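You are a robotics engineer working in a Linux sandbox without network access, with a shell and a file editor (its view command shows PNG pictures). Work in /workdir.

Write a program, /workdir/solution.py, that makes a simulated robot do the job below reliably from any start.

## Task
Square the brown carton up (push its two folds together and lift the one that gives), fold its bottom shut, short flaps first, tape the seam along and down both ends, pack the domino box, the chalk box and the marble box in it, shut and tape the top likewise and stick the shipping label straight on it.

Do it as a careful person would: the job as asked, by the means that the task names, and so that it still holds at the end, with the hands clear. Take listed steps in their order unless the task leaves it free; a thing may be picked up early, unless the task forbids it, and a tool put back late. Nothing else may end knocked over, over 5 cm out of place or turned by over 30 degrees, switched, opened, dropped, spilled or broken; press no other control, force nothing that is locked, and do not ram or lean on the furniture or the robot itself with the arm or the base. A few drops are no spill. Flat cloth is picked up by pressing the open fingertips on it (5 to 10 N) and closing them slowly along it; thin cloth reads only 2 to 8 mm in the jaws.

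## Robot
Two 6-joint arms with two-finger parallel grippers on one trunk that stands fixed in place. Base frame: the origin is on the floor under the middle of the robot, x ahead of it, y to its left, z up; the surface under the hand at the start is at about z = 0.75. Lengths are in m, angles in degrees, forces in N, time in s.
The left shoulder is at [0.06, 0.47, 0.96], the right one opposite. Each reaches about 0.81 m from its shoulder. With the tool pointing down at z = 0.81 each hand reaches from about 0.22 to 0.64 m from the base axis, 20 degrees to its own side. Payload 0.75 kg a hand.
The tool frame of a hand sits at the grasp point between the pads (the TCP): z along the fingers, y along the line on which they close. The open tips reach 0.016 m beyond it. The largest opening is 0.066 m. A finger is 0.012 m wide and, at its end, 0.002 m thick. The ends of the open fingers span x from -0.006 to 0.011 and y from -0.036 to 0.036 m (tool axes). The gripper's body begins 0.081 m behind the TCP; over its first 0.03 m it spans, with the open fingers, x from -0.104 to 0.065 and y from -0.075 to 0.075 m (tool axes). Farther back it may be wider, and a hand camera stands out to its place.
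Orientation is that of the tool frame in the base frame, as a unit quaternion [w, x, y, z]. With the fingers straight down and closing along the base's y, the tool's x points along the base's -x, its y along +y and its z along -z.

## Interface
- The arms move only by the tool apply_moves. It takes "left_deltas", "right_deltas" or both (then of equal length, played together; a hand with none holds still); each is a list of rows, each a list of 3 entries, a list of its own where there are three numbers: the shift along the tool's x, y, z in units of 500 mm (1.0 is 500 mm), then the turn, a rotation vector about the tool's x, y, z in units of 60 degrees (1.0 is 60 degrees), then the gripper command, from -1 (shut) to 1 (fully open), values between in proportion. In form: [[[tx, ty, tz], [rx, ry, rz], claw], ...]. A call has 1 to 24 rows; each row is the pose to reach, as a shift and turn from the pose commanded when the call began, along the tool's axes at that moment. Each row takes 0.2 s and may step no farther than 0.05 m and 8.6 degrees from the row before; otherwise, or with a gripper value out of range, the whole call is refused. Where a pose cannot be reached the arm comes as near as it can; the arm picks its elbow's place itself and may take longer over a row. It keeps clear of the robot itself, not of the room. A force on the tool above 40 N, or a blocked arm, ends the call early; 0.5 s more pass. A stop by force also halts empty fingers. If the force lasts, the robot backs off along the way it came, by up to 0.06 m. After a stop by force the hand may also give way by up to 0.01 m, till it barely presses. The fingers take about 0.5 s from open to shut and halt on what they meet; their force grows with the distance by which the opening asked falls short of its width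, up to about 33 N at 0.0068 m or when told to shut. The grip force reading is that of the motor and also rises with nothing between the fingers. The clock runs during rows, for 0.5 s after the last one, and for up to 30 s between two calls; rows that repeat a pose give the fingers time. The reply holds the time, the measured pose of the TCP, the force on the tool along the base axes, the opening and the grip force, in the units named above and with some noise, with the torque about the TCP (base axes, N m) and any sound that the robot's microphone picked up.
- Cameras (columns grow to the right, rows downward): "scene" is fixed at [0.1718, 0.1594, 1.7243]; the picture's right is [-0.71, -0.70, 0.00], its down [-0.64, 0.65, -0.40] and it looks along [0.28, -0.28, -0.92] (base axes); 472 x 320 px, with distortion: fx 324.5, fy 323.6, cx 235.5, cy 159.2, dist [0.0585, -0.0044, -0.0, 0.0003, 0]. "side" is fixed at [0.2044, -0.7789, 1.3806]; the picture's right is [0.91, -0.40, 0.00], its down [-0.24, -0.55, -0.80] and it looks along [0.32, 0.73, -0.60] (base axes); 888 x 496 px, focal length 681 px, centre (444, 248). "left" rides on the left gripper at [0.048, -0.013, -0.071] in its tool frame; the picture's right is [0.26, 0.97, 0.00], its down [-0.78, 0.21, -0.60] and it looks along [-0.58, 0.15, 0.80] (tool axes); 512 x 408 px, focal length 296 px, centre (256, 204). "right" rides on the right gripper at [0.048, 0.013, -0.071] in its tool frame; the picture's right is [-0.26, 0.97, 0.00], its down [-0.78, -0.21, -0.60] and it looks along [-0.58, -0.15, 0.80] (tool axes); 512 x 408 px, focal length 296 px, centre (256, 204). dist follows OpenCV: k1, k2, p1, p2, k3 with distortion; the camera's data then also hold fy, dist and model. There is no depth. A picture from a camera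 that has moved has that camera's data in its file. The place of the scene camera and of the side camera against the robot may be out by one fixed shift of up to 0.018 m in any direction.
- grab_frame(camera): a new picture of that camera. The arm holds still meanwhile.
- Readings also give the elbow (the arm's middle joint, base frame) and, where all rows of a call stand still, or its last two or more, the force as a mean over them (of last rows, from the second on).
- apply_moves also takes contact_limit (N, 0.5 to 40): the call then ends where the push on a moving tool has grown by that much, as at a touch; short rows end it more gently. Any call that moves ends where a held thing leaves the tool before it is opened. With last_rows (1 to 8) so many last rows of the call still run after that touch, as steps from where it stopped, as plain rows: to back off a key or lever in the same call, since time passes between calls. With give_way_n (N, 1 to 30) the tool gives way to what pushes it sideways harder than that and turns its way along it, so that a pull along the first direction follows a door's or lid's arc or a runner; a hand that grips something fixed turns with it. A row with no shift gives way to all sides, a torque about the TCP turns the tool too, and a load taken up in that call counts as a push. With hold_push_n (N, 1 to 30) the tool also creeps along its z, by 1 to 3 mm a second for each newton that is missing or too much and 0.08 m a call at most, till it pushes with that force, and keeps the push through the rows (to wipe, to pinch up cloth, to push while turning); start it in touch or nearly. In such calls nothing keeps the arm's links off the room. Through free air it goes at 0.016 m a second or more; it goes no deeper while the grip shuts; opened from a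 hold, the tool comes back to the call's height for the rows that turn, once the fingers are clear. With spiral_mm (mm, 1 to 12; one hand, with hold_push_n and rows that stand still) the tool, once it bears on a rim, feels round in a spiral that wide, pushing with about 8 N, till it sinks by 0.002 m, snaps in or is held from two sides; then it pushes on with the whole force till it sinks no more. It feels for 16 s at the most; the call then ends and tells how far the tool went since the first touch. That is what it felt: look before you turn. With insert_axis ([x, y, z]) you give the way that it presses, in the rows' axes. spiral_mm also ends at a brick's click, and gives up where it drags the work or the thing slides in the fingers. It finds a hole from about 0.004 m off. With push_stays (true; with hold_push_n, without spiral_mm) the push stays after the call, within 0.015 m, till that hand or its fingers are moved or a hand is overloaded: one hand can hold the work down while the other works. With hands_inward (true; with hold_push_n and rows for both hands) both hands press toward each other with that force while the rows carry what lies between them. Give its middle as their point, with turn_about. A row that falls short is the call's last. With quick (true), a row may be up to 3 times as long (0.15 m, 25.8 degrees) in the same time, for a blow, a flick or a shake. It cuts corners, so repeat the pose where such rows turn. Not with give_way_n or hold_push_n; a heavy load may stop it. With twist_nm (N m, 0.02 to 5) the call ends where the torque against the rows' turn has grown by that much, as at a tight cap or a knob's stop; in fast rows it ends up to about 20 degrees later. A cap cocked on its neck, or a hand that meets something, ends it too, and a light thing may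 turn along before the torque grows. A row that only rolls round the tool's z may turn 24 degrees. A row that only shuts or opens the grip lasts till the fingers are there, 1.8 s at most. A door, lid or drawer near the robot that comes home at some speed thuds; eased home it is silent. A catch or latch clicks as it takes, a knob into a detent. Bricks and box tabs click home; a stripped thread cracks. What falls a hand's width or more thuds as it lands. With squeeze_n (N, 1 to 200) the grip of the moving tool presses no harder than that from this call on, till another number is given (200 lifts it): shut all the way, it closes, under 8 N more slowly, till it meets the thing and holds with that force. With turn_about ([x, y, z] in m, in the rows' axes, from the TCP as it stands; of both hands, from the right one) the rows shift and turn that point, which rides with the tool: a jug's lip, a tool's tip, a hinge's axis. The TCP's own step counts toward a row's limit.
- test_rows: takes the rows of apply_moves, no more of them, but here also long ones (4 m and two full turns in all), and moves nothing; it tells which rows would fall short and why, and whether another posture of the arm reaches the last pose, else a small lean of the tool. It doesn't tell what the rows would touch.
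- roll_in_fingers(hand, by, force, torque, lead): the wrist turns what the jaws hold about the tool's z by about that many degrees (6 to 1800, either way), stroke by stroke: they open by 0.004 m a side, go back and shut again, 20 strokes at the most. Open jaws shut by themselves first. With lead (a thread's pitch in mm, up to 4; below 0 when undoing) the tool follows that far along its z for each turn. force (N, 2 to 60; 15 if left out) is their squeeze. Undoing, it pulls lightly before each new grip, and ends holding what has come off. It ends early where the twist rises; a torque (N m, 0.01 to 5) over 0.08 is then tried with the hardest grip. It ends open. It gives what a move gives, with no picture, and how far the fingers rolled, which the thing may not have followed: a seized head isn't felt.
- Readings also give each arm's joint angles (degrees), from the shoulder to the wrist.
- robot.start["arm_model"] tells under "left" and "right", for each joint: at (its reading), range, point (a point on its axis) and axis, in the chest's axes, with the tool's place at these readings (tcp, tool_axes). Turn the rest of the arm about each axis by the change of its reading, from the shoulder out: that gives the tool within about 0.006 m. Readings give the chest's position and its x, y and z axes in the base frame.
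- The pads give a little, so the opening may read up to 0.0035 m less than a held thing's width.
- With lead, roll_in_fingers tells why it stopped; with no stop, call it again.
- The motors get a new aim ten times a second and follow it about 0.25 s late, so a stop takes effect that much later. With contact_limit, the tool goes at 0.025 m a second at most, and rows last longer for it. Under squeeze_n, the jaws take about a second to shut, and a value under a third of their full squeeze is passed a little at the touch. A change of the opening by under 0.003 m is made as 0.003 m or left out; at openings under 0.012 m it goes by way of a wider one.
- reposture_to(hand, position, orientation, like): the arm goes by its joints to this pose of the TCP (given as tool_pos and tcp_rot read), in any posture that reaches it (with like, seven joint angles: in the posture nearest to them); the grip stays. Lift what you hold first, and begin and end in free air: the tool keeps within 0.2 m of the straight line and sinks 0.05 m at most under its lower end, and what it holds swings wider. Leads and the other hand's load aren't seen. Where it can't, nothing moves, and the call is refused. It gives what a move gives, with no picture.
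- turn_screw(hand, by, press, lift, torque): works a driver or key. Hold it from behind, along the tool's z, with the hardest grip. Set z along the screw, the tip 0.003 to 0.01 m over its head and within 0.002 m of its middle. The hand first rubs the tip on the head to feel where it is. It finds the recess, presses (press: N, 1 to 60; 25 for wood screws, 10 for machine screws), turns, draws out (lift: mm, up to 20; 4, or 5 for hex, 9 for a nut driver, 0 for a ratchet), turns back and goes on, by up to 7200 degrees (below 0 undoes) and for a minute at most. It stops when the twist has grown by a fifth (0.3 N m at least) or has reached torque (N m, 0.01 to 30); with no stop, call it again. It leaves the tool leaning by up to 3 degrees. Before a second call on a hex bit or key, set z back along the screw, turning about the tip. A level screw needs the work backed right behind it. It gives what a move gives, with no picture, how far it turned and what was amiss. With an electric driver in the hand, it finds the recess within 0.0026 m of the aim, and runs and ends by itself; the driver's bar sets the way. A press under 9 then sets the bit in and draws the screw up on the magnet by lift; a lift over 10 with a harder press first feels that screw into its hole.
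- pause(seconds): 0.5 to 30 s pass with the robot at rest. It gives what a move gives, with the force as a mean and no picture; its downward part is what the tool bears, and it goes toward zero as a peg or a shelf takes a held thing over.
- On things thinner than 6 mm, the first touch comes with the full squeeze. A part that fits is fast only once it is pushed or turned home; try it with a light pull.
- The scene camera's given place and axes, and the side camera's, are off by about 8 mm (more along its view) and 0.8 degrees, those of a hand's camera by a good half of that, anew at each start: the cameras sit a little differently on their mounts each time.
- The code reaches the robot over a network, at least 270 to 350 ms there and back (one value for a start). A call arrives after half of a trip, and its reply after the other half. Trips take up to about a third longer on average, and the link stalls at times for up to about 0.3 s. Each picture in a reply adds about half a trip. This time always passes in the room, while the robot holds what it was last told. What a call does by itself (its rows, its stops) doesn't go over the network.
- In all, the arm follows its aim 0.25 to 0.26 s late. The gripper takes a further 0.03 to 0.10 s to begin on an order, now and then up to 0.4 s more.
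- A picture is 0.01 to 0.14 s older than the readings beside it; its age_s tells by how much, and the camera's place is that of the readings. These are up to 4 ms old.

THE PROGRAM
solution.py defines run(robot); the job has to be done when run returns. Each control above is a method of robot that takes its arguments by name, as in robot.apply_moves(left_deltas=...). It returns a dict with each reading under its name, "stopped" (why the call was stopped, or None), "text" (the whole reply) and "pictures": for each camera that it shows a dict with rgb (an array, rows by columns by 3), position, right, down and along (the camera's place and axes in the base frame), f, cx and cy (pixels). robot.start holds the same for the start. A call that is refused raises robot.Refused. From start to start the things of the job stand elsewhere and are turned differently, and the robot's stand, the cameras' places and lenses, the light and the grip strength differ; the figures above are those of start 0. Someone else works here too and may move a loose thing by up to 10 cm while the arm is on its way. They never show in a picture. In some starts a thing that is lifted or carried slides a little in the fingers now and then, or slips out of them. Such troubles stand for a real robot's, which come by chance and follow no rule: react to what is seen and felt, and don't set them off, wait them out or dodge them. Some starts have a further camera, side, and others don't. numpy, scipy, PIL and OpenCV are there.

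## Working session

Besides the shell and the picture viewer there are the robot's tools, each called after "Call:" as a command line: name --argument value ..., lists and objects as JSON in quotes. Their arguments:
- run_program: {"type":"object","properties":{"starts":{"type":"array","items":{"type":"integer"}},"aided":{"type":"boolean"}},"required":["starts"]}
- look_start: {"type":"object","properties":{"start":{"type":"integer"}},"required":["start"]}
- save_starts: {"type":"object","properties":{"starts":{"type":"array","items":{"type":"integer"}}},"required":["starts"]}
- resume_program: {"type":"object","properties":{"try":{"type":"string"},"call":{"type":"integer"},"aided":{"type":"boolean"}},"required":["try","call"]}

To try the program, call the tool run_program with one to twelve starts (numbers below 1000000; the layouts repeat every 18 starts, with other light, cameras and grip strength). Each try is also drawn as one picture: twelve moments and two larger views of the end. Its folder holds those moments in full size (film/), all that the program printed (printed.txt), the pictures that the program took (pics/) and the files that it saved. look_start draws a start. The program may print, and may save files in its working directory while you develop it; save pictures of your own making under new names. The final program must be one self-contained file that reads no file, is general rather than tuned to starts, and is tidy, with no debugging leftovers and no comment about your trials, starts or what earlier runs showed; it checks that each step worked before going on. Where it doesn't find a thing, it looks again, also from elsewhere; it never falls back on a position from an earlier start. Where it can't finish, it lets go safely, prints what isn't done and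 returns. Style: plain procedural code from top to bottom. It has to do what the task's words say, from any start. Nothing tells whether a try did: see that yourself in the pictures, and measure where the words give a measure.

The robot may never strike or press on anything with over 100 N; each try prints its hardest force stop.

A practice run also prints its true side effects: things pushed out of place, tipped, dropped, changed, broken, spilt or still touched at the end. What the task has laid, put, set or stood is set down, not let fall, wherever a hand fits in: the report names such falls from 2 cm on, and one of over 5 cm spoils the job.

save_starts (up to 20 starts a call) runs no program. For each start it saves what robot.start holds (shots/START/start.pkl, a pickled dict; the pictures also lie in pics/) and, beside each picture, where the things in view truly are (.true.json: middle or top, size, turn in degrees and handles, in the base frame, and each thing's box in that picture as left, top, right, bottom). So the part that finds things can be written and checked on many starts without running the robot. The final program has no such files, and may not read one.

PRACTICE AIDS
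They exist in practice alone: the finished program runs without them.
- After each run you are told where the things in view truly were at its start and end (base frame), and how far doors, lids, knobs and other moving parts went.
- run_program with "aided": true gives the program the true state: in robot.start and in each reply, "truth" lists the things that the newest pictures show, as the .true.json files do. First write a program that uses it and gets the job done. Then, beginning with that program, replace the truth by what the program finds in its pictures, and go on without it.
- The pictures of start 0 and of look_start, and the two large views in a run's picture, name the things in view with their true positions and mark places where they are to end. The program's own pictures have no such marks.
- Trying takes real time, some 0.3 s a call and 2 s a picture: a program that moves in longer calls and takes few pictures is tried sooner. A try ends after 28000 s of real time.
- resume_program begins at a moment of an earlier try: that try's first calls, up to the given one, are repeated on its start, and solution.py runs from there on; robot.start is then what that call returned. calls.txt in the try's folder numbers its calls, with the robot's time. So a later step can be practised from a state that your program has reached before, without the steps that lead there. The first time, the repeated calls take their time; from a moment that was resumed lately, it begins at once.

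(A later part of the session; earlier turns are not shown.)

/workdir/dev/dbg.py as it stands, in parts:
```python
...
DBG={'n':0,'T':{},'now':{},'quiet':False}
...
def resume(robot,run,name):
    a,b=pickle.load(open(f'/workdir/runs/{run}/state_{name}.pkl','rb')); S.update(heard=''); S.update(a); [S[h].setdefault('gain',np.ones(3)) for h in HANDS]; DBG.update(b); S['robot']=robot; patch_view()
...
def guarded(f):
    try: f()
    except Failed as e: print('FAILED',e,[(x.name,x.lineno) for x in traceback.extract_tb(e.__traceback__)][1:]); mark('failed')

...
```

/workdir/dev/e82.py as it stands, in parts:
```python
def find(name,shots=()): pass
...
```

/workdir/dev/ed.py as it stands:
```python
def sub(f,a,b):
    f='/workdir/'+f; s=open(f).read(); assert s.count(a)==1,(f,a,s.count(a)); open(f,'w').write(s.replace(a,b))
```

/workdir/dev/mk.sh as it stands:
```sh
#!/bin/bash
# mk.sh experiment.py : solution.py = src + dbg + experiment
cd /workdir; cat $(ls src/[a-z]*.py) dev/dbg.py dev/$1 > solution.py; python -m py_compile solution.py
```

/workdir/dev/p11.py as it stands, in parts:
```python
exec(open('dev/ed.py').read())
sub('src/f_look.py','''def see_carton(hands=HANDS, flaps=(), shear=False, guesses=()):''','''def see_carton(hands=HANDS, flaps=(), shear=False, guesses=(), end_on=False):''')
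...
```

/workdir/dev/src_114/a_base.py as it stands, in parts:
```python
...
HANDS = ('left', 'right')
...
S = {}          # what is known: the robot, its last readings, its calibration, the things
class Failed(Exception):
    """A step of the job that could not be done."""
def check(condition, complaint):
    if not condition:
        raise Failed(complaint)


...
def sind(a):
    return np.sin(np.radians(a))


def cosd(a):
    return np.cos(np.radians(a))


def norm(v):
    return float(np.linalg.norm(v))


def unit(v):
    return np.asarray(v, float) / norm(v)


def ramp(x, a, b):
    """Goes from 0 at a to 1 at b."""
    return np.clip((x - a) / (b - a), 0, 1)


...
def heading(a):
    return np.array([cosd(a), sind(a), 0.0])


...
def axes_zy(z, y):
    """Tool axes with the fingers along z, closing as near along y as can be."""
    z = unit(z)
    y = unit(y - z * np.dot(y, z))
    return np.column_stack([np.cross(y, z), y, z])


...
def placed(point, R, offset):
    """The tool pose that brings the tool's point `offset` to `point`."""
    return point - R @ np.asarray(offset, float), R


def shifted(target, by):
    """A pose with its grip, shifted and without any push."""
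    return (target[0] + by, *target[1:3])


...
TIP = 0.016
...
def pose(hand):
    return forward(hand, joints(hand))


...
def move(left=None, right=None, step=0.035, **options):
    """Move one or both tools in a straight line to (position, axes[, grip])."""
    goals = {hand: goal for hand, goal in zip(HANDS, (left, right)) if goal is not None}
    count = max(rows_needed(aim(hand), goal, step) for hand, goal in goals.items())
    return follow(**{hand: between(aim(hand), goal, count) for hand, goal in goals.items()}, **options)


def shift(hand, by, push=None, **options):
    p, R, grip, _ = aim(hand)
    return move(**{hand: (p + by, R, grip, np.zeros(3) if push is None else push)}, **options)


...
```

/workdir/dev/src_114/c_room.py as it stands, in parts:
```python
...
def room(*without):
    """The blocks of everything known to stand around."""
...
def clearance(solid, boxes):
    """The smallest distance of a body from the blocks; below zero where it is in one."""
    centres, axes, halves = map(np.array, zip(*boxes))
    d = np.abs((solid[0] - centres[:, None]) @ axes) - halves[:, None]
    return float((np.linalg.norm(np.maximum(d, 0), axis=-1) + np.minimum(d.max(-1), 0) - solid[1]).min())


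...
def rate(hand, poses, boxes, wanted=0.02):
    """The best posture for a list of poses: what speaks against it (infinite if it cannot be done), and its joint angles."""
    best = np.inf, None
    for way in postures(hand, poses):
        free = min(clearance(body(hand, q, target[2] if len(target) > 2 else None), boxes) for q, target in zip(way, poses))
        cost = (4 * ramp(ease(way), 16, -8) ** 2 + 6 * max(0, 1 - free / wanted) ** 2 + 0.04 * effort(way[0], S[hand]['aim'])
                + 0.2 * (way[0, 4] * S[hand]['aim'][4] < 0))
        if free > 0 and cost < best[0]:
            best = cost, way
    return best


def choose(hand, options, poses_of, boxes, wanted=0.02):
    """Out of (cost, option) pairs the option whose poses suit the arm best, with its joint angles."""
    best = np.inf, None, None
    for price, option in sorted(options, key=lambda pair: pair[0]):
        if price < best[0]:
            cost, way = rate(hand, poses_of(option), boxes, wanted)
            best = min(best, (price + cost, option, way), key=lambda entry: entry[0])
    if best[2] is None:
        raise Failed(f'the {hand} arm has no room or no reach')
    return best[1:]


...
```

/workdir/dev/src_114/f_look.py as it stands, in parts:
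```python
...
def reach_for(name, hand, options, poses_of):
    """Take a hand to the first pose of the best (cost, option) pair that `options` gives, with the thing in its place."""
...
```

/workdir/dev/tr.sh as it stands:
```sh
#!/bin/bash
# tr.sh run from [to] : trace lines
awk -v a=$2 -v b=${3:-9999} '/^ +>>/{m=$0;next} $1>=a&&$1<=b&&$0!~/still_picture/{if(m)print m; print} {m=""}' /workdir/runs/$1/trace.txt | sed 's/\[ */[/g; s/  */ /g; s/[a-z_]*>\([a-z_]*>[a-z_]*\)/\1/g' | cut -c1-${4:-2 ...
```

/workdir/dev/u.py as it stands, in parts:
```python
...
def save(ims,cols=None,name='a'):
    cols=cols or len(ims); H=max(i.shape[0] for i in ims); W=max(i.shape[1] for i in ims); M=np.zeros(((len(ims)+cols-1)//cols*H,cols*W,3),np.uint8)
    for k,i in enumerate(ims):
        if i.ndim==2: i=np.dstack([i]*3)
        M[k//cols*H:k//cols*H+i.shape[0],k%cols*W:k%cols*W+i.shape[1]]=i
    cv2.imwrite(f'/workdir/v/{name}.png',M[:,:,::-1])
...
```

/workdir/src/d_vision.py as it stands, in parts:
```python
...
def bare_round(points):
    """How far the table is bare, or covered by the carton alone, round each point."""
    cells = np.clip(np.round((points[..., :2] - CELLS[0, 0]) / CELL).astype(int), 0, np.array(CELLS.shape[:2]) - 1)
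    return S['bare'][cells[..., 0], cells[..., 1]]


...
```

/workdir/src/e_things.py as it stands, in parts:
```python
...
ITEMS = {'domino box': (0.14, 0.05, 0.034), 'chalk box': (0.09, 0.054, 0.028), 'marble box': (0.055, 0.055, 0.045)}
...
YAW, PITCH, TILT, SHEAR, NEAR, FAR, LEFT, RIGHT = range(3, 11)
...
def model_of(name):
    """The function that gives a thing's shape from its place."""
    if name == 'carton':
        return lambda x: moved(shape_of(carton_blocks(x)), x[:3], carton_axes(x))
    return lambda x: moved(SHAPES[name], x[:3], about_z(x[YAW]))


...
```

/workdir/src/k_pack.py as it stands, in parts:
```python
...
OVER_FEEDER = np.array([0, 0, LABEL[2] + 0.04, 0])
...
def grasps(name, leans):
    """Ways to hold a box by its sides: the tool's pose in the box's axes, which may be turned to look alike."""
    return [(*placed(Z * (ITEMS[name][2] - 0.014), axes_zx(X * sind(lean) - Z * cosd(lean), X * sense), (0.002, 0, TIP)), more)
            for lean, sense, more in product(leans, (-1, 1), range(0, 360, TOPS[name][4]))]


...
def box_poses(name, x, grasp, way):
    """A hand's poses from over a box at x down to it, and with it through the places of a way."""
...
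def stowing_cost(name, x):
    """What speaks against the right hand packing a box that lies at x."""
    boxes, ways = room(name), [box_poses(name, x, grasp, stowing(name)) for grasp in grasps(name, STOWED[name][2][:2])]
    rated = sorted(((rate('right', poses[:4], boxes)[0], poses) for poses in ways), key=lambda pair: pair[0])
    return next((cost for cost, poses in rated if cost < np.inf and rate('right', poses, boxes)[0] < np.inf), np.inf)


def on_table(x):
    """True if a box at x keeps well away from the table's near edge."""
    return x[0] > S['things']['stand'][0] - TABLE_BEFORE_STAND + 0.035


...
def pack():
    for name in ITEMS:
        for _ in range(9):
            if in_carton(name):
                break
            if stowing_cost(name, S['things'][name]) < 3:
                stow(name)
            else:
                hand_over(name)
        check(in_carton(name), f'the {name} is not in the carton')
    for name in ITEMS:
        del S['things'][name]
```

```bash
cd /workdir; bash dev/tr.sh 116_start81 340 400 200; ls runs/116_start81/pics | tail -40
```

```text
341 t=757 fill>gpack>hand_overpick_box>reach_forg>still_therefind>closerlook>travel L [356 154 958] e[1 0 1] F[0 -2 2] g66.0 | C[397 -268 802] y2.3 up[0 90 0] th88 babo=90 bat=-26 fbo=90 ft=-32 rbo=90
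344 t=777 fill>gpack>hand_overpick_box>gdrag_clear>reach_for>travel L [359 137 846] e[1 -1 1] F[3 -6 -3] g8.1 | C[397 -268 802] y2.3 up[0 90 0] th88 babo=90 bat=-26 fbo=90 ft=-32 rbo=90
347 t=780 fill>gpack>hand_overpick_box>g>drag_clear L [381 136 805] e[0 -1 0] F[-4 4 3] g0.6 | C[397 -268 802] y2.3 up[0 90 0] th88 babo=90 bat=-26 fbo=90 ft=-32 rbo=90
348 t=782 fill>gpack>hand_overpick_box>g>drag_clear L [382 136 802] e[2 -1 1] F[-4 5 13] g0.6 | C[397 -268 802] y2.3 up[0 90 0] th88 babo=90 bat=-26 fbo=90 ft=-32 rbo=90
349 t=786 fill>gpack>hand_overpick_box>g>drag_clear L [297 93 795] e[-5 0 -6] F[-2 6 2] g0.6 | C[397 -268 802] y2.3 up[0 90 0] th88 babo=90 bat=-26 fbo=90 ft=-32 rbo=90
350 t=788 fill>gpack>hand_overpick_box>gdrag_clear>shift L [281 92 844] e[1 0 -1] F[2 -6 -3] g0.6 | C[397 -268 802] y2.3 up[0 90 0] th88 babo=90 bat=-26 fbo=90 ft=-32 rbo=90
351 t=791 fill>gpack>hand_overpick_box>gdrag_clear>findlook>travel L [257 73 1007] e[1 0 0] F[0 0 -4] g65.7 | C[397 -268 802] y2.4 up[0 90 0] th88 babo=90 bat=-26 fbo=90 ft=-32 lbo=90 rbo=90
354 t=795 fill>gpack>hand_overpick_box>gdrag_clear>findcloser>look>travel L [341 117 1006] e[0 -1 0] F[-3 6 -2] g65.7 | C[397 -268 802] y2.4 up[0 90 0] th88 babo=90 bat=-26 fbo=90 ft=-32 lbo=90 rbo=90
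357 t=799 fill>gpack>hand_overpick_box>gdrag_clear>findcloser>look>travel L [315 99 939] e[1 0 0] F[0 0 2] g65.7 | C[397 -268 802] y2.3 up[0 90 0] th88 babo=90 bat=-26 fbo=90 ft=-32 rbo=90
360 t=813 fill>gpack>hand_overpick_box>gdrag_clear>reach_for>travel L [359 137 844] e[0 0 0] F[-1 -2 3] g36.0 | C[397 -268 802] y2.3 up[0 90 0] th88 babo=90 bat=-26 fbo=90 ft=-32 rbo=90
363 t=817 fill>gpack>hand_overpick_box>g>drag_clear L [382 137 804] e[1 -2 0] F[-4 5 2] g0.6 | C[397 -268 802] y2.3 up[0 90 0] th88 babo=90 bat=-26 fbo=90 ft=-32 rbo=90
364 t=818 fill>gpack>hand_overpick_box>g>drag_clear L [383 137 802] e[2 -1 2] F[-3 1 19] g0.6 | C[397 -268 802] y2.3 up[0 90 0] th88 babo=90 bat=-26 fbo=90 ft=-32 rbo=90
365 t=823 fill>gpack>hand_overpick_box>g>drag_clear L [299 93 793] e[-4 0 -6] F[-1 6 2] g0.0 | C[397 -268 802] y2.3 up[0 90 0] th88 babo=90 bat=-26 fbo=90 ft=-32 rbo=90
366 t=824 fill>gpack>hand_overpick_box>gdrag_clear>shift L [281 92 843] e[1 -1 -1] F[2 -5 -4] g0.0 | C[397 -268 802] y2.3 up[0 90 0] th88 babo=90 bat=-26 fbo=90 ft=-32 rbo=90
367 t=827 fill>gpack>hand_overpick_box>gdrag_clear>findlook>travel L [258 74 1004] e[0 0 -1] F[0 -2 -4] g66.0 | C[397 -268 802] y2.4 up[0 90 0] th88 babo=90 bat=-26 fbo=90 ft=-32 lbo=90 rbo=90
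370 t=831 fill>gpack>hand_overpick_box>gdrag_clear>findcloser>look>travel L [341 117 1003] e[-1 -1 0] F[-4 5 0] g66.0 | C[397 -268 802] y2.4 up[0 90 0] th88 babo=90 bat=-26 fbo=90 ft=-32 lbo=90 rbo=90
373 t=835 fill>gpack>hand_overpick_box>gdrag_clear>findcloser>look>travel L [317 98 936] e[1 -1 0] F[0 0 3] g66.0 | C[397 -268 802] y2.3 up[0 90 0] th88 babo=90 bat=-26 fbo=90 ft=-32 rbo=90
376 t=850 fill>gpack>hand_overpick_box>gdrag_clear>reach_for>travel L [360 136 843] e[1 -1 0] F[0 -2 3] g36.3 | C[397 -268 802] y2.3 up[0 90 0] th88 babo=90 bat=-26 fbo=90 ft=-32 rbo=90
379 t=853 fill>gpack>hand_overpick_box>g>drag_clear L [383 137 804] e[1 -1 1] F[-4 5 3] g0.0 | C[397 -268 802] y2.3 up[0 90 0] th88 babo=90 bat=-26 fbo=90 ft=-32 rbo=90
380 t=855 fill>gpack>hand_overpick_box>g>drag_clear L [384 137 802] e[2 -1 3] F[-4 3 15] g0.0 | C[397 -268 802] y2.3 up[0 90 0] th88 babo=90 bat=-26 fbo=90 ft=-32 rbo=90
381 t=859 fill>gpack>hand_overpick_box>g>drag_clear L [299 92 793] e[-6 0 -6] F[-2 6 2] g0.0 | C[397 -268 802] y2.3 up[0 90 0] th88 babo=90 bat=-26 fbo=90 ft=-32 rbo=90
382 t=860 fill>gpack>hand_overpick_box>gdrag_clear>shift L [282 92 843] e[0 0 -1] F[2 -6 -4] g0.0 | C[397 -268 802] y2.3 up[0 90 0] th88 babo=90 bat=-26 fbo=90 ft=-32 rbo=90
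383 t=864 fill>gpack>hand_overpick_box>gdrag_clear>findlook>travel L [258 73 1004] e[1 1 -1] F[0 0 -4] g66.0 | C[397 -268 802] y2.4 up[0 90 0] th88 babo=90 bat=-26 fbo=90 ft=-32 lbo=90 rbo=90
386 t=868 fill>gpack>hand_overpick_box>gdrag_clear>findcloser>look>travel L [342 116 1003] e[-1 -1 -1] F[-5 6 -2] g66.0 | C[397 -268 802] y2.4 up[0 90 0] th88 babo=90 bat=-26 fbo=90 ft=-32 lbo=90 rbo=
389 t=872 fill>gpack>hand_overpick_box>gdrag_clear>findcloser>look>travel L [317 98 938] e[1 0 0] F[0 0 2] g66.0 | C[397 -268 802] y2.3 up[0 90 0] th88 babo=90 bat=-26 fbo=90 ft=-32 rbo=90
392 t=886 fill>gpack>hand_overpick_box>gdrag_clear>reach_for>travel L [360 136 841] e[1 0 -2] F[0 -2 3] g33.2 | C[397 -268 802] y2.3 up[0 90 0] th88 babo=90 bat=-26 fbo=90 ft=-32 rbo=90
395 t=890 fill>gpack>hand_overpick_box>g>drag_clear L [384 136 803] e[1 -1 0] F[-3 5 3] g0.0 | C[397 -268 802] y2.3 up[0 90 0] th88 babo=90 bat=-26 fbo=90 ft=-32 rbo=90
396 t=891 fill>gpack>hand_overpick_box>g>drag_clear L [385 135 802] e[2 -1 3] F[-2 1 17] g0.0 | C[397 -268 802] y2.3 up[0 90 0] th88 babo=90 bat=-26 fbo=90 ft=-32 rbo=90
397 t=896 fill>gpack>hand_overpick_box>g>drag_clear L [300 91 793] e[-5 0 -6] F[-1 6 1] g0.0 | C[397 -268 802] y2.3 up[0 90 0] th88 babo=90 bat=-26 fbo=90 ft=-32 rbo=90
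398 t=897 fill>gpack>hand_overpick_box>gdrag_clear>shift L [283 92 842] e[1 0 -1] F[2 -5 -4] g0.0 | C[397 -268 802] y2.3 up[0 90 0] th88 babo=90 bat=-26 fbo=90 ft=-32 rbo=90
399 t=900 fill>gpack>hand_overpick_box>gdrag_clear>findlook>travel L [259 71 1004] e[1 0 -1] F[1 -1 -4] g65.7 | C[397 -268 802] y2.4 up[0 90 0] th88 babo=90 bat=-26 fbo=90 ft=-32 lbo=90 rbo=90
443_left.json
443_left.png
450_left.json
450_left.png
453_left.json
453_left.png
456_left.json
456_left.png
460_left.json
460_left.png
467_left.json
467_left.png
470_left.json
470_left.png
473_left.json
473_left.png
476_left.json
476_left.png
484_left.json
484_left.png
487_left.json
487_left.png
490_left.json
490_left.png
493_left.json
493_left.png
500_left.json
500_left.png
503_left.json
503_left.png
506_left.json
506_left.png
510_left.json
510_left.png
517_left.json
517_left.png
520_left.json
520_left.png
523_left.json
523_left.png
```

```bash
cd /workdir; python - <<'E'
from PIL import Image
import glob
fs=sorted(glob.glob('runs/116_start81/pics/*_left.png'))[-4:]
ims=[Image.open(f) for f in fs]
W=Image.new('RGB',(1024,816))
for i,im in enumerate(ims): W.paste(im,((i%2)*512,(i//2)*408))
W.save('/tmp/m.png'); print(fs)
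E
grep -n "ITEMS =" -A3 src/*.py; grep -n "BOARD\b" src/*.py | head; grep -n "def bare_round" -A12 src/*.py
```

```text
['runs/116_start81/pics/510_left.png', 'runs/116_start81/pics/517_left.png', 'runs/116_start81/pics/520_left.png', 'runs/116_start81/pics/523_left.png']
src/e_things.py:8:ITEMS = {'domino box': (0.14, 0.05, 0.034), 'chalk box': (0.09, 0.054, 0.028), 'marble box': (0.055, 0.055, 0.045)}
src/e_things.py-9-LABEL = np.array([0.057, 0.038, 0.075])         # half its length, half its width, its height on the feeder
src/e_things.py-10-ROLL, ROLLER, HANDLE = np.array([[0, 0, 0.029], [0.104, -0.06, 0.029], [-0.127, -0.0255, 0.029]])      # on the lying gun
src/e_things.py-11-
src/e_things.py:5:BOARD = 0.006       # the thickness of the boards that things lie on
src/e_things.py:89:    z = S['things'][name][2] if name in S['things'] else S['table'] + BOARD
src/f_look.py:81:    S['table'] += float(np.median([S['things'][name][2] - BOARD - S['table'] for name in TOPS if locate(name, shots)] or [0]))
src/k_pack.py:164:            place[2] += BOARD * on_board
src/d_vision.py:148:def bare_round(points):
src/d_vision.py-149-    """How far the table is bare, or covered by the carton alone, round each point."""
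src/d_vision.py-150-    cells = np.clip(np.round((points[..., :2] - CELLS[0, 0]) / CELL).astype(int), 0, np.array(CELLS.shape[:2]) - 1)
src/d_vision.py-151-    return S['bare'][cells[..., 0], cells[..., 1]]
src/d_vision.py-152-
src/d_vision.py-153-
src/d_vision.py-154-def colour_map(shots, hue, z):
src/d_vision.py-155-    """How well each cell of the level z agrees with a hue, mostly by the pictures that show it steeply and near."""
src/d_vision.py-156-    points = np.dstack([CELLS, np.full(CELLS.shape[:2], z)])
src/d_vision.py-157-    total, count = np.zeros(CELLS.shape[:2]), np.full(CELLS.shape[:2], 0.15)
src/d_vision.py-158-    for shot in shots:
src/d_vision.py-159-        pixels = project(shot, points)
src/d_vision.py-160-        sight = points - shot['p']
```

View /tmp/m.png

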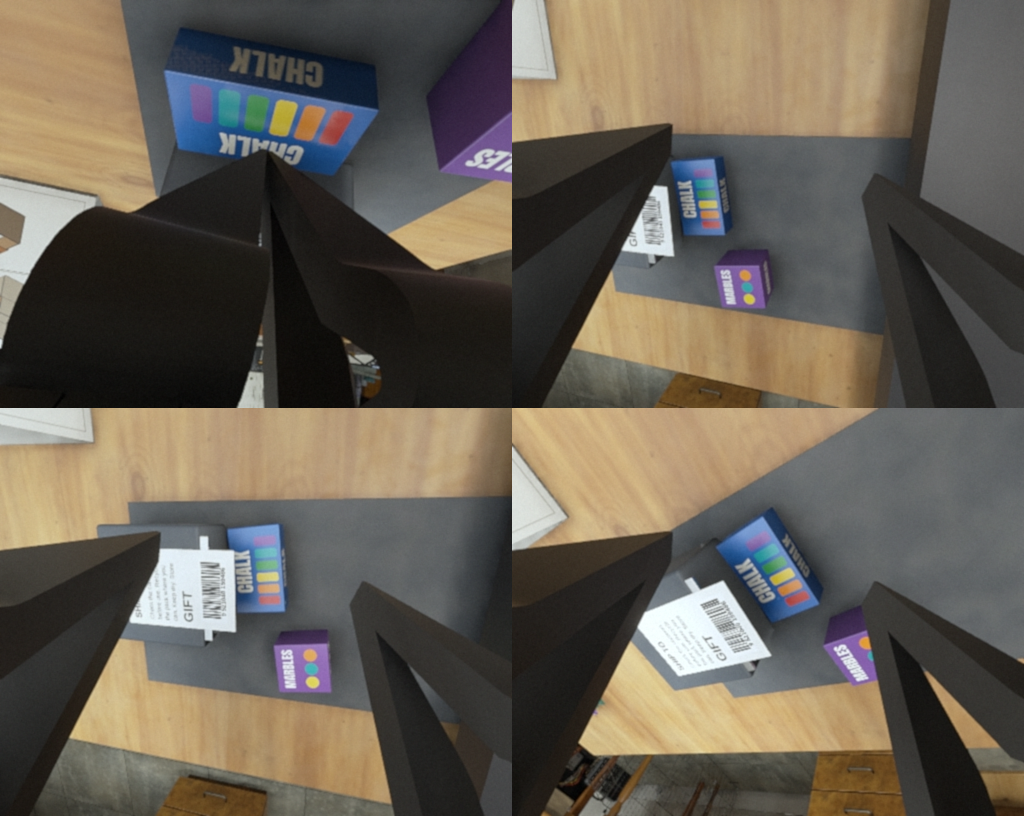

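```bash
cd /workdir; cat dev/full.py > dev/e83.py; cat >> dev/e83.py <<'E'
def drag(name, by, force, lat, leans, off=0.0, hand='left'):
    def poses_of(option):
        az, lean, roll = option
        x = S['things'][name]
        z = -heading(az) * sind(lean) - Z * cosd(lean)
        p, R = placed(x[:3] + Z * ITEMS[name][2] - X * off, axes_zy(z, heading(az + roll)), (0.0025, 0, TIP))
        return [(p - z * 0.05, R, -1.0), (p, R, -1.0), (p + by, R, -1.0)]
    options = [(lean / 40, (az, lean, roll)) for az, lean, roll in product(range(0, 360, 15), leans, range(0, 360, 90))]
    option = reach_for(name, hand, lambda: options, poses_of)
    a, b, c = poses_of(option)
    print(hand, option, force, lat, 'before', DBG['now'][name]['centre'], DBG['now'][name]['yaw'])
    move(**{hand: shifted(b, Z * 0.004)}, step=0.015)
    print(S['read'][hand + '_wrist_force'], pose(hand)[0] - b[0])
    move(**{hand: (*b, -Z * force)}, hold=2)
    print(S['read'][hand + '_wrist_force'], pose(hand)[0] - b[0])
    move(**{hand: (*c, -Z * force + unit(by) * force * lat)}, step=0.004, hold=2)
    print(S['read'][hand + '_wrist_force'], pose(hand)[0] - c[0])
    shift(hand, pose(hand)[1][:, 2] * -0.05)
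    find(name)
    print('after', DBG['now'][name]['centre'], DBG['now'][name]['yaw'], S['things'][name])
def part():
    drag('chalk box', -Y * 0.02, 3, 0.7, (28, 44), 0.008)
    drag('chalk box', -Y * 0.02, 10, 0.7, (28, 44), 0.008)
    drag('chalk box', -X * 0.015, 10, 0.7, (44,58), 0.004)
def run(robot):
    resume(robot,'116_start81','failed'); DBG['quiet']=True
    guarded(part)
E
bash dev/mk.sh e83.py
```

```text
(no output)
```

Call:
resume_program --try "116_start81" --call 471 --aided true

```text
start 81: the program ran to its end; ended at 1132 s after 48 calls; force stops 0; side effects: none; picture: runs/117_start81/film.png
truly, at the start (base frame, m): brown carton middle [0.416, -0.11, 0.752], turned -106.0 degrees; domino box middle [0.249, 0.155, 0.773], turned -93.0 degrees; brown carton inside top [0.373, -0.097, 0.829], turned -106.0 degrees; chalk box middle [0.339, 0.13, 0.77], turned -86.0 degrees; marble box middle [0.344, 0.24, 0.778], turned -82.0 degrees; shipping label middle [0.464, 0.155, 0.831], turned -90.0 degrees; brown carton left bottom flap middle [0.344, -0.053, 0.758], turned to 0.0 degrees (shut 90.0, open 0.0); brown carton front bottom flap middle [0.33, -0.086, 0.752], turned to 0.1 degrees (shut 90.0, open 0.0); brown carton left wall middle [0.425, -0.076, 0.759], turned to 2.0 degrees (shut 90.0, open 0.0); brown carton back bottom flap middle [0.29, -0.23, 0.761], turned to 0.0 degrees (shut 90.0, open 0.0); brown carton back wall middle [0.375, -0.254, 0.761], turned to 178.0 degrees (shut 90.0, open 0.0); brown carton left top flap middle [0.507, -0.099, 0.759], turned to 0.0 degrees (shut 90.0, open 0.0); label feeder middle [0.49, 0.155, 0.793], turned -90.0 degrees; brown carton front top flap middle [0.501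, -0.134, 0.752], turned to 0.0 degrees (shut 90.0, open 0.0); black packing board middle [0.364, 0.19, 0.753], turned -90.0 degrees; brown carton back top flap middle [0.461, -0.278, 0.762], turned to -0.0 degrees (shut 90.0, open 0.0)
truly, at the end (base frame, m): brown carton middle [0.402, -0.345, 0.802], turned -178.0 degrees; domino box middle [0.363, -0.267, 0.774], turned -178.0 degrees; brown carton inside top [0.399, -0.268, 0.758], turned -178.0 degrees; chalk box middle [0.385, 0.128, 0.77], turned -75.0 degrees; marble box middle [0.344, 0.239, 0.778], turned -82.0 degrees; shipping label middle [0.464, 0.154, 0.831], turned -90.0 degrees; brown carton right top flap middle [0.286, -0.273, 0.887], turned to 1.0 degrees (shut 90.0, open 0.0); brown carton back top flap middle [0.391, -0.174, 0.887], turned to -26.5 degrees (shut 90.0, open 0.0); brown carton front top flap middle [0.403, -0.365, 0.885], turned to -32.3 degrees (shut 90.0, open 0.0); brown carton left top flap middle [0.508, -0.263, 0.887], turned to 0.2 degrees (shut 90.0, open 0.0); brown carton back wall middle [0.392, -0.191, 0.802], turned to 91.6 degrees (shut 90.0, open 0.0); brown carton right wall middle [0.285, -0.273, 0.802], turned to 88.4 degrees (shut 90.0, open 0.0); black packing board middle [0.364, 0.189, 0.753], turned -90.0 degrees; brown carton left wall middle [0.509, -0.263, 0.802], turned to 88.4 degrees (shut 90.0, open 0.0); brown carton right bottom flap middle [0.323, -0.27, 0.756], turned to 89.9 degrees (shut 90.0, open 0.0); brown carton back bottom flap middle [0.393, -0.23, 0.752], turned to 90.2 degrees (shut 90.0, open 0.0)
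truly, parts that move: brown carton left bottom flap turns from 90 (shut) to 0 (open) degrees: 0 at the start, 0 to 107.3 on the way, 89.9 at the end; brown carton front bottom flap turns from 90 (shut) to 0 (open) degrees: 0.1 at the start, -1.7 to 90.3 on the way, 90.2 at the end; brown carton left wall turns from 90 (shut) to 0 (open) degrees: 2 at the start, 2 to 135 on the way, 88.4 at the end; brown carton back bottom flap turns from 90 (shut) to 0 (open) degrees: 0 at the start, -1.7 to 90.3 on the way, 90.2 at the end; brown carton back wall turns from 90 (shut) to 0 (open) degrees: 178 at the start, 45 to 178 on the way, 91.6 at the end; brown carton left top flap turns from 90 (shut) to 0 (open) degrees: 0 at the start, 0 to 0.8 on the way, 0.2 at the end; brown carton front top flap turns from 90 (shut) to 0 (open) degrees: 0 at the start, -66.6 to 5.9 on the way, -32.3 at the end; brown carton back top flap turns from 90 (shut) to 0 (open) degrees: -0 at the start, -58 to 2.7 on the way, -26.5 at the end
left (180, 28, 180) 3 0.7 before [0.398, 0.141, 0.77] -84.0
[-3.7, 4.9, 3.0] [ 0.0014 -0.0007  0.0041]
[-3.9, 6.1, 8.5] [ 0.0014 -0.0005  0.0005]
[-4.4, 8.1, 6.8] [0.0023 0.0001 0.0006]
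after [0.398, 0.133, 0.77] -84.0 [ 0.3993  0.1313  0.7551 95.6118]
left (180, 28, 90) 10 0.7 before [0.398, 0.133, 0.77] -84.0
[-3.6, 5.0, 2.2] [ 0.0006 -0.0013  0.0044]
[-3.2, -1.0, 23.6] [ 0.0022 -0.0019  0.0027]
[-0.3, 9.3, 15.8] [ 0.005  -0.0002  0.003 ]
after [0.399, 0.125, 0.77] -84.0 [ 0.4008  0.1233  0.7547 95.5906]
left (180, 44, 0) 10 0.7 before [0.399, 0.125, 0.77] -84.0
[-3.9, 4.2, 3.0] [ 0.0011 -0.001   0.004 ]
[-4.1, 4.2, 17.9] [ 0.0014 -0.0007  0.0013]
[9.6, -4.7, 7.5] [0.0006 0.0011 0.0017]
after [0.385, 0.128, 0.77] -75.0 [  0.3869   0.1265   0.7544 104.6496]
```

```bash
cd /workdir; grep -n "def reach_for" -A22 src/f_look.py; cat src/z_run.py; tail -45 dev/e78.py; tail -30 dev/e79.py; grep -n "drag_clear\|push_clear" dev/whole_tail.py dev/full.py dev/*.sh | head
```

```text
149:def reach_for(name, hand, options, poses_of):
150-    """Take a hand to the first pose of the best (cost, option) pair that `options` gives, with the thing in its place."""
151-    doubt = True
152-    for tries in range(4):
153-        before = S['things'][name]
154-        option, way = choose(hand, options(), poses_of, room(name))
155-        make_room(hand, way)
156-        travel(hand, way[0], poses_of(option)[0][2])
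157-        if not doubt or tries == 3 or still_there(name, HANDS if name == 'carton' else [hand]):
158-            return option
159-        doubt = norm(S['things'][name][:2] - before[:2]) > 0.006


def let_go(hand):
    """Set down what a hand still holds, and take the hand clear."""
    if S[hand]['load'] is not None:
        p, R = pose(hand)
        shift(hand, Z * (S['table'] - (p + S[hand]['load'] @ R.T)[:, 2].min()), step=0.01, contact_limit=8)
        set_grip(hand, claw(gap(hand) + 0.012), hold=3)
        empty(hand)
    if pose(hand)[0][2] < S['table'] + 0.23:
        lift_off(hand, Z * 0.06)
    park(hand)


def run(robot):
    begin(robot)
    for k, (_, step) in enumerate(STEPS):
        try:
            step()
        except Exception as trouble:
            print(f'Not done: {"; ".join(name for name, _ in STEPS[k:])}. Reason: {trouble}.')
            break
    else:
        print('The carton is packed, taped and labelled.')
    for hand in HANDS:
        try:
            let_go(hand)
        except Exception as trouble:
            print(f'The {hand} hand stays where it is: {trouble}.')
import copy
def find(name,shots=()): pass
_dc=drag_clear
def drag_clear(name):
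    DBG['drags']+=1; return _dc(name)
def stages():
    rng=np.random.default_rng(int(os.environ.get('SEED',0)))
    DBG['worst']={}
    x=pack_spot(); x[LEFT]=x[RIGHT]=-30; S['things']['carton']=x
    for h in HANDS: S[h]['aim']=PARKED[h]
    base=copy.deepcopy({k:v for k,v in S.items() if k!='robot'})
    for k in range(int(os.environ.get('N',6))):
        S.update(copy.deepcopy(base)); DBG['drags']=0; DBG['worst']={}
        name=list(ITEMS)[k%3]
        for n in list(ITEMS)[:k%3]: S['things'][n]=stowing(n)[-1]
        while True:
            x=S['things'][name].copy()
            if k%2: x=np.array([rng.uniform(.26,.42),rng.uniform(-.09,0),S['table'],rng.uniform(-90,90)])
            x+=np.r_[heading(rng.uniform(0,360))*rng.uniform(.05,.1),rng.uniform(-25,25)]
            pts=model_of(name)(x)[0][:,0]
            c=clearance((pts,0),[b for n in S['things'] if n!=name for b in shape_at(n)[1]])
            if 0.003<c<0.03 and pts[:,0].min()>S['things']['stand'][0]-TABLE_BEFORE_STAND-0.01: break
        S['things'][name]=x; t0=time.process_time()
        try:
            for i in range(9):
                if in_carton(name): break
                if stowing_cost(name,S['things'][name])<3: stow(name)
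                else: hand_over(name)
            r='ok' if in_carton(name) else 'NOT IN'
        except Failed as e: r='FAILED %s %s'%(e,[(x.name,x.lineno) for x in traceback.extract_tb(e.__traceback__)][1:])
        say('  ',name,np.round(x,3),'c %.0f'%(c*1000),r,'loops',i,'drags',DBG['drags'],'cpu %.0f'%(time.process_time()-t0),{k:(round(v[0]),v[1]) for k,v in DBG['worst'].items() if v[0]<5 and name not in k})
    DBG['worst']={}
import copy
def find(name,shots=()): pass
_dc=drag_clear
def drag_clear(name):
    b=S['things'][name]; _dc(name); say('   drag',np.round(b,3),np.round(S['things'][name],3),'stow %.1f'%stowing_cost(name,S['things'][name]))
_pb=pick_box
def pick_box(hand,name,leans,ways):
    say('   pick',hand,name,len(ways),sorted(round(w[0],1) for w in ways)[:5]); return _pb(hand,name,leans,ways)
def stages():
    DBG['worst']={}
    x=pack_spot(); x[LEFT]=x[RIGHT]=-30; S['things']['carton']=x; say(x[:3],{n:np.round(S['things'][n],3) for n in ('label',*ITEMS)})
    for h in HANDS: S[h]['aim']=PARKED[h]
    name=os.environ['NAME']
    for n in list(ITEMS)[:list(ITEMS).index(name)]: S['things'][n]=stowing(n)[-1]
    S['things'][name]=A(*eval(os.environ['AT']))
    for i in range(4):
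        if in_carton(name): break
        if stowing_cost(name,S['things'][name])<3: stow(name)
        else: hand_over(name)
dev/full.py:32:logged('drag_clear',lambda r,n:(S['things'][n],DBG['now'].get(n,{}).get('centre')))
dev/sm.sh:4:grep -E 'roll_tape|taped|open_carton|overbend|folds_give|still_there|push_clear|slide_flat|see_label' $r/log.txt | python -c "
```

```bash
cd /workdir; cp -r src dev/src_116; python - <<'E'
exec(open('dev/ed.py').read())
s=open('src/k_pack.py').read()
a=s.index('def drag_clear'); b=s.index('def pick_box')
new='''def shoves(name):
    """Rated ways to get a box to where it can be gripped: its shift, and where the fingertips go, behind it or on its top."""
    x, size, boxes, behind, on_top = S['things'][name], ITEMS[name], room(name, 'table'), [], []
    for angle, far in product(range(0, 360, 30), (0.03, 0.06, 0.09, 0.12)):
        out = heading(x[YAW] + angle)
        way = np.linspace(x, x + np.r_[out * far, 0], 5)
        edges = [model_of(name)(place)[0][:, 0] for place in way]
        free, bare = [clearance((points, 0), boxes) for points in edges], [bare_round(points).min() > 0 for points in edges]
        if on_table(way[-1]) and min(free) > min(free[0], 0.008) - 0.002:
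            lifts = [box_poses(name, way[-1], grasp, [way[-1] + OVER_FEEDER])[:3] for grasp in grasps(name, (0, 14))]
            cost = min(stowing_cost(name, way[-1]), *(0.5 + rate('left', poses, boxes)[0] for poses in lifts),
                       5 + 40 * norm(way[-1, :2] - S['things']['carton'][:2] - [-0.06, 0.22]))
            cost += 3 * ramp(free[-1], 0.11, 0) + 15 * far + 2 * (min(bare) < max(bare)) + 4 * (bare[0] > bare[-1])
            cost += 2.5 * sum(out @ tried > 0.7 for tried in S['shoved in vain'])
            by = out * (far + 0.008)
            on_top += [(cost + 3 + 50 * off, by, out * off + Z * size[2]) for off in (-0.012, 0.004)]
            if angle % 90 == 0:
                behind.append((cost, by, Z * min(size[2] - 0.012, 0.022) - out * (size[angle // 90 % 2] / 2 + 0.016)))
    return [(cost + lean / 40, (by, touch, azimuth, lean, turned))
            for kind in (behind, on_top) for cost, by, touch in sorted(kind, key=lambda entry: entry[0])[:12]
            for azimuth, lean, turned in product(range(0, 360, 15), (12, 28, 44, 58), range(0, 360, 90))
            if kind is on_top or heading(azimuth) @ unit(by) * sind(lean) < 0.1]


def shove_clear(name):
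    """Push or drag a box out from where no hand can grip it, with the shut fingertips."""
    def poses_of(option):
        by, touch, azimuth, lean, turned = option
        down = -heading(azimuth) * sind(lean) - Z * cosd(lean)
        p, R = placed(S['things'][name][:3] + touch, axes_zy(down, heading(azimuth + turned)), (0.0025, 0, TIP))
        return [(p - down * 0.06, R, -1.0), (p, R, -1.0), (p + by, R, -1.0)]

    found = shoves(name)
    hand = min(HANDS, key=lambda hand: best_of(hand, found, poses_of, room(name))[0])
    option = reach_for(name, hand, lambda: shoves(name), poses_of)
    (_, on, away), before, sunk = poses_of(option), S['things'][name], ITEMS[name][2] - option[1][2]
    first = shifted(on, on[1][:, 2] / on[1][2, 2] * max(0.004, sunk - 0.008))
    push = (unit(option[0]) * 5.5 - Z * 8) * (sunk == 0)
    if (move(**{hand: first}, step=0.012, hold=1) and pose(hand)[0][2] < first[0][2] + 0.005
            and move(**{hand: (*on, push * Z)}, step=0.008, hold=2)):
        move(**{hand: (*away, push)}, step=0.005, hold=2)
        S['things'][name] = before + np.r_[(pose(hand)[0] - on[0])[:2], 0, 0]
    shift(hand, pose(hand)[1][:, 2] * -0.06 - unit(option[0]) * 0.008)
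    find(name)
    if norm(S['things'][name][:2] - before[:2]) < 0.01:
        S['shoved in vain'].append(unit(option[0]))


'''
s=s[:a]+new+s[b:]
s=s.replace('drag_clear','shove_clear').replace("""    for name in ITEMS:
        for _ in range(9):
""","""    for name in ITEMS:
        S['shoved in vain'] = []
        for _ in range(9):
""")
open('src/k_pack.py','w').write(s)
sub('src/c_room.py','''def choose(hand, options, poses_of, boxes, wanted=0.02):
    """Out of (cost, option) pairs the option whose poses suit the arm best, with its joint angles."""
''','''def best_of(hand, options, poses_of, boxes, wanted=0.02):
    """Out of (cost, option) pairs the one whose poses suit the arm best: its whole cost, the option and its joint angles."""
''')
sub('src/c_room.py','''    if best[2] is None:
        raise Failed(f'the {hand} arm has no room or no reach')
    return best[1:]
''','''    return best


def choose(hand, options, poses_of, boxes, wanted=0.02):
    _, option, way = best_of(hand, options, poses_of, boxes, wanted)
    check(way is not None, f'the {hand} arm has no room or no reach')
    return option, way
''')
E
sed -i 's/drag_clear/shove_clear/g' dev/full.py dev/e78.py dev/e79.py; sed -i 's/push_clear/shove_clear/' dev/sm.sh
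grep -n "S.update(copy" dev/e78.py; sed -i "s/DBG\['drags'\]=0;/DBG['drags']=0; S['shoved in vain']=[];/" dev/e78.py; sed -i "s/    name=os.environ\['NAME'\]/    S['shoved in vain']=[]; name=os.environ['NAME']/" dev/e79.py
cat dev/full.py > dev/e83.py; cat >> dev/e83.py <<'E'
_rf=reach_for
def reach_for(*a):
    o=_rf(*a); print(a[0],a[1],o if len(o)==5 else ''); return o
def part():
    pack()
def run(robot):
    resume(robot,'116_start81','failed'); DBG['quiet']=True
    guarded(part)
E
bash dev/mk.sh e83.py
```

```text
13:        S.update(copy.deepcopy(base)); DBG['drags']=0; DBG['worst']={}
```

Call:
resume_program --try "116_start81" --call 471 --aided true

```text
start 81: the program ran to its end; ended at 1261 s after 86 calls; force stops 0; side effects: none; picture: runs/118_start81/film.png
truly, at the start (base frame, m): brown carton middle [0.416, -0.11, 0.752], turned -106.0 degrees; domino box middle [0.249, 0.155, 0.773], turned -93.0 degrees; brown carton inside top [0.373, -0.097, 0.829], turned -106.0 degrees; chalk box middle [0.339, 0.13, 0.77], turned -86.0 degrees; marble box middle [0.344, 0.24, 0.778], turned -82.0 degrees; shipping label middle [0.464, 0.155, 0.831], turned -90.0 degrees; brown carton left bottom flap middle [0.344, -0.053, 0.758], turned to 0.0 degrees (shut 90.0, open 0.0); brown carton front bottom flap middle [0.33, -0.086, 0.752], turned to 0.1 degrees (shut 90.0, open 0.0); brown carton left wall middle [0.425, -0.076, 0.759], turned to 2.0 degrees (shut 90.0, open 0.0); brown carton back bottom flap middle [0.29, -0.23, 0.761], turned to 0.0 degrees (shut 90.0, open 0.0); brown carton back wall middle [0.375, -0.254, 0.761], turned to 178.0 degrees (shut 90.0, open 0.0); brown carton left top flap middle [0.507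, -0.099, 0.759], turned to 0.0 degrees (shut 90.0, open 0.0); label feeder middle [0.49, 0.155, 0.793], turned -90.0 degrees; brown carton front top flap middle [0.501, -0.134, 0.752], turned to 0.0 degrees (shut 90.0, open 0.0); black packing board middle [0.364, 0.19, 0.753], turned -90.0 degrees; brown carton back top flap middle [0.461, -0.278, 0.762], turned to -0.0 degrees (shut 90.0, open 0.0)
truly, at the end (base frame, m): brown carton middle [0.402, -0.345, 0.802], turned -178.0 degrees; domino box middle [0.363, -0.267, 0.774], turned -178.0 degrees; brown carton inside top [0.399, -0.268, 0.758], turned -178.0 degrees; chalk box middle [0.362, -0.269, 0.805], turned 3.0 degrees; marble box middle [0.474, -0.266, 0.78], turned -88.0 degrees; shipping label middle [0.464, 0.154, 0.831], turned -90.0 degrees; brown carton left top flap middle [0.508, -0.263, 0.887], turned to 0.2 degrees (shut 90.0, open 0.0); brown carton back top flap middle [0.391, -0.174, 0.887], turned to -26.5 degrees (shut 90.0, open 0.0); brown carton front top flap middle [0.403, -0.365, 0.885], turned to -32.3 degrees (shut 90.0, open 0.0); brown carton right top flap middle [0.286, -0.273, 0.887], turned to 1.0 degrees (shut 90.0, open 0.0); brown carton left wall middle [0.509, -0.263, 0.802], turned to 88.4 degrees (shut 90.0, open 0.0); brown carton back wall middle [0.392, -0.191, 0.802], turned to 91.6 degrees (shut 90.0, open 0.0); brown carton left bottom flap middle [0.47, -0.266, 0.756], turned to 89.9 degrees (shut 90.0, open 0.0); brown carton right wall middle [0.285, -0.273, 0.802], turned to 88.4 degrees (shut 90.0, open 0.0); brown carton front bottom flap middle [0.4, -0.307, 0.752], turned to 90.2 degrees (shut 90.0, open 0.0); brown carton back bottom flap middle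 [0.393, -0.23, 0.752], turned to 90.2 degrees (shut 90.0, open 0.0)
truly, parts that move: brown carton left bottom flap turns from 90 (shut) to 0 (open) degrees: 0 at the start, 0 to 89.9 on the way, 89.9 at the end; brown carton front bottom flap turns from 90 (shut) to 0 (open) degrees: 0.1 at the start, 0.1 to 90.2 on the way, 90.2 at the end; brown carton left wall turns from 90 (shut) to 0 (open) degrees: 2 at the start, 2 to 88.4 on the way, 88.4 at the end; brown carton back bottom flap turns from 90 (shut) to 0 (open) degrees: 0 at the start, 0 to 90.2 on the way, 90.2 at the end; brown carton back wall turns from 90 (shut) to 0 (open) degrees: 178 at the start, 91.6 to 178 on the way, 91.6 at the end; brown carton left top flap turns from 90 (shut) to 0 (open) degrees: 0 at the start, 0 to 0.2 on the way, 0.2 at the end; brown carton front top flap turns from 90 (shut) to 0 (open) degrees: 0 at the start, -32.3 to 0 on the way, -32.3 at the end; brown carton back top flap turns from 90 (shut) to 0 (open) degrees: -0 at the start, -26.5 to -0 on the way, -26.5 at the end
chalk box left (array([-0.0525, -0.1167,  0.    ]), array([0.0049, 0.0109, 0.028 ]), 180, 44, 180)
chalk box left 
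chalk box right 
marble box left 
marble box right
```

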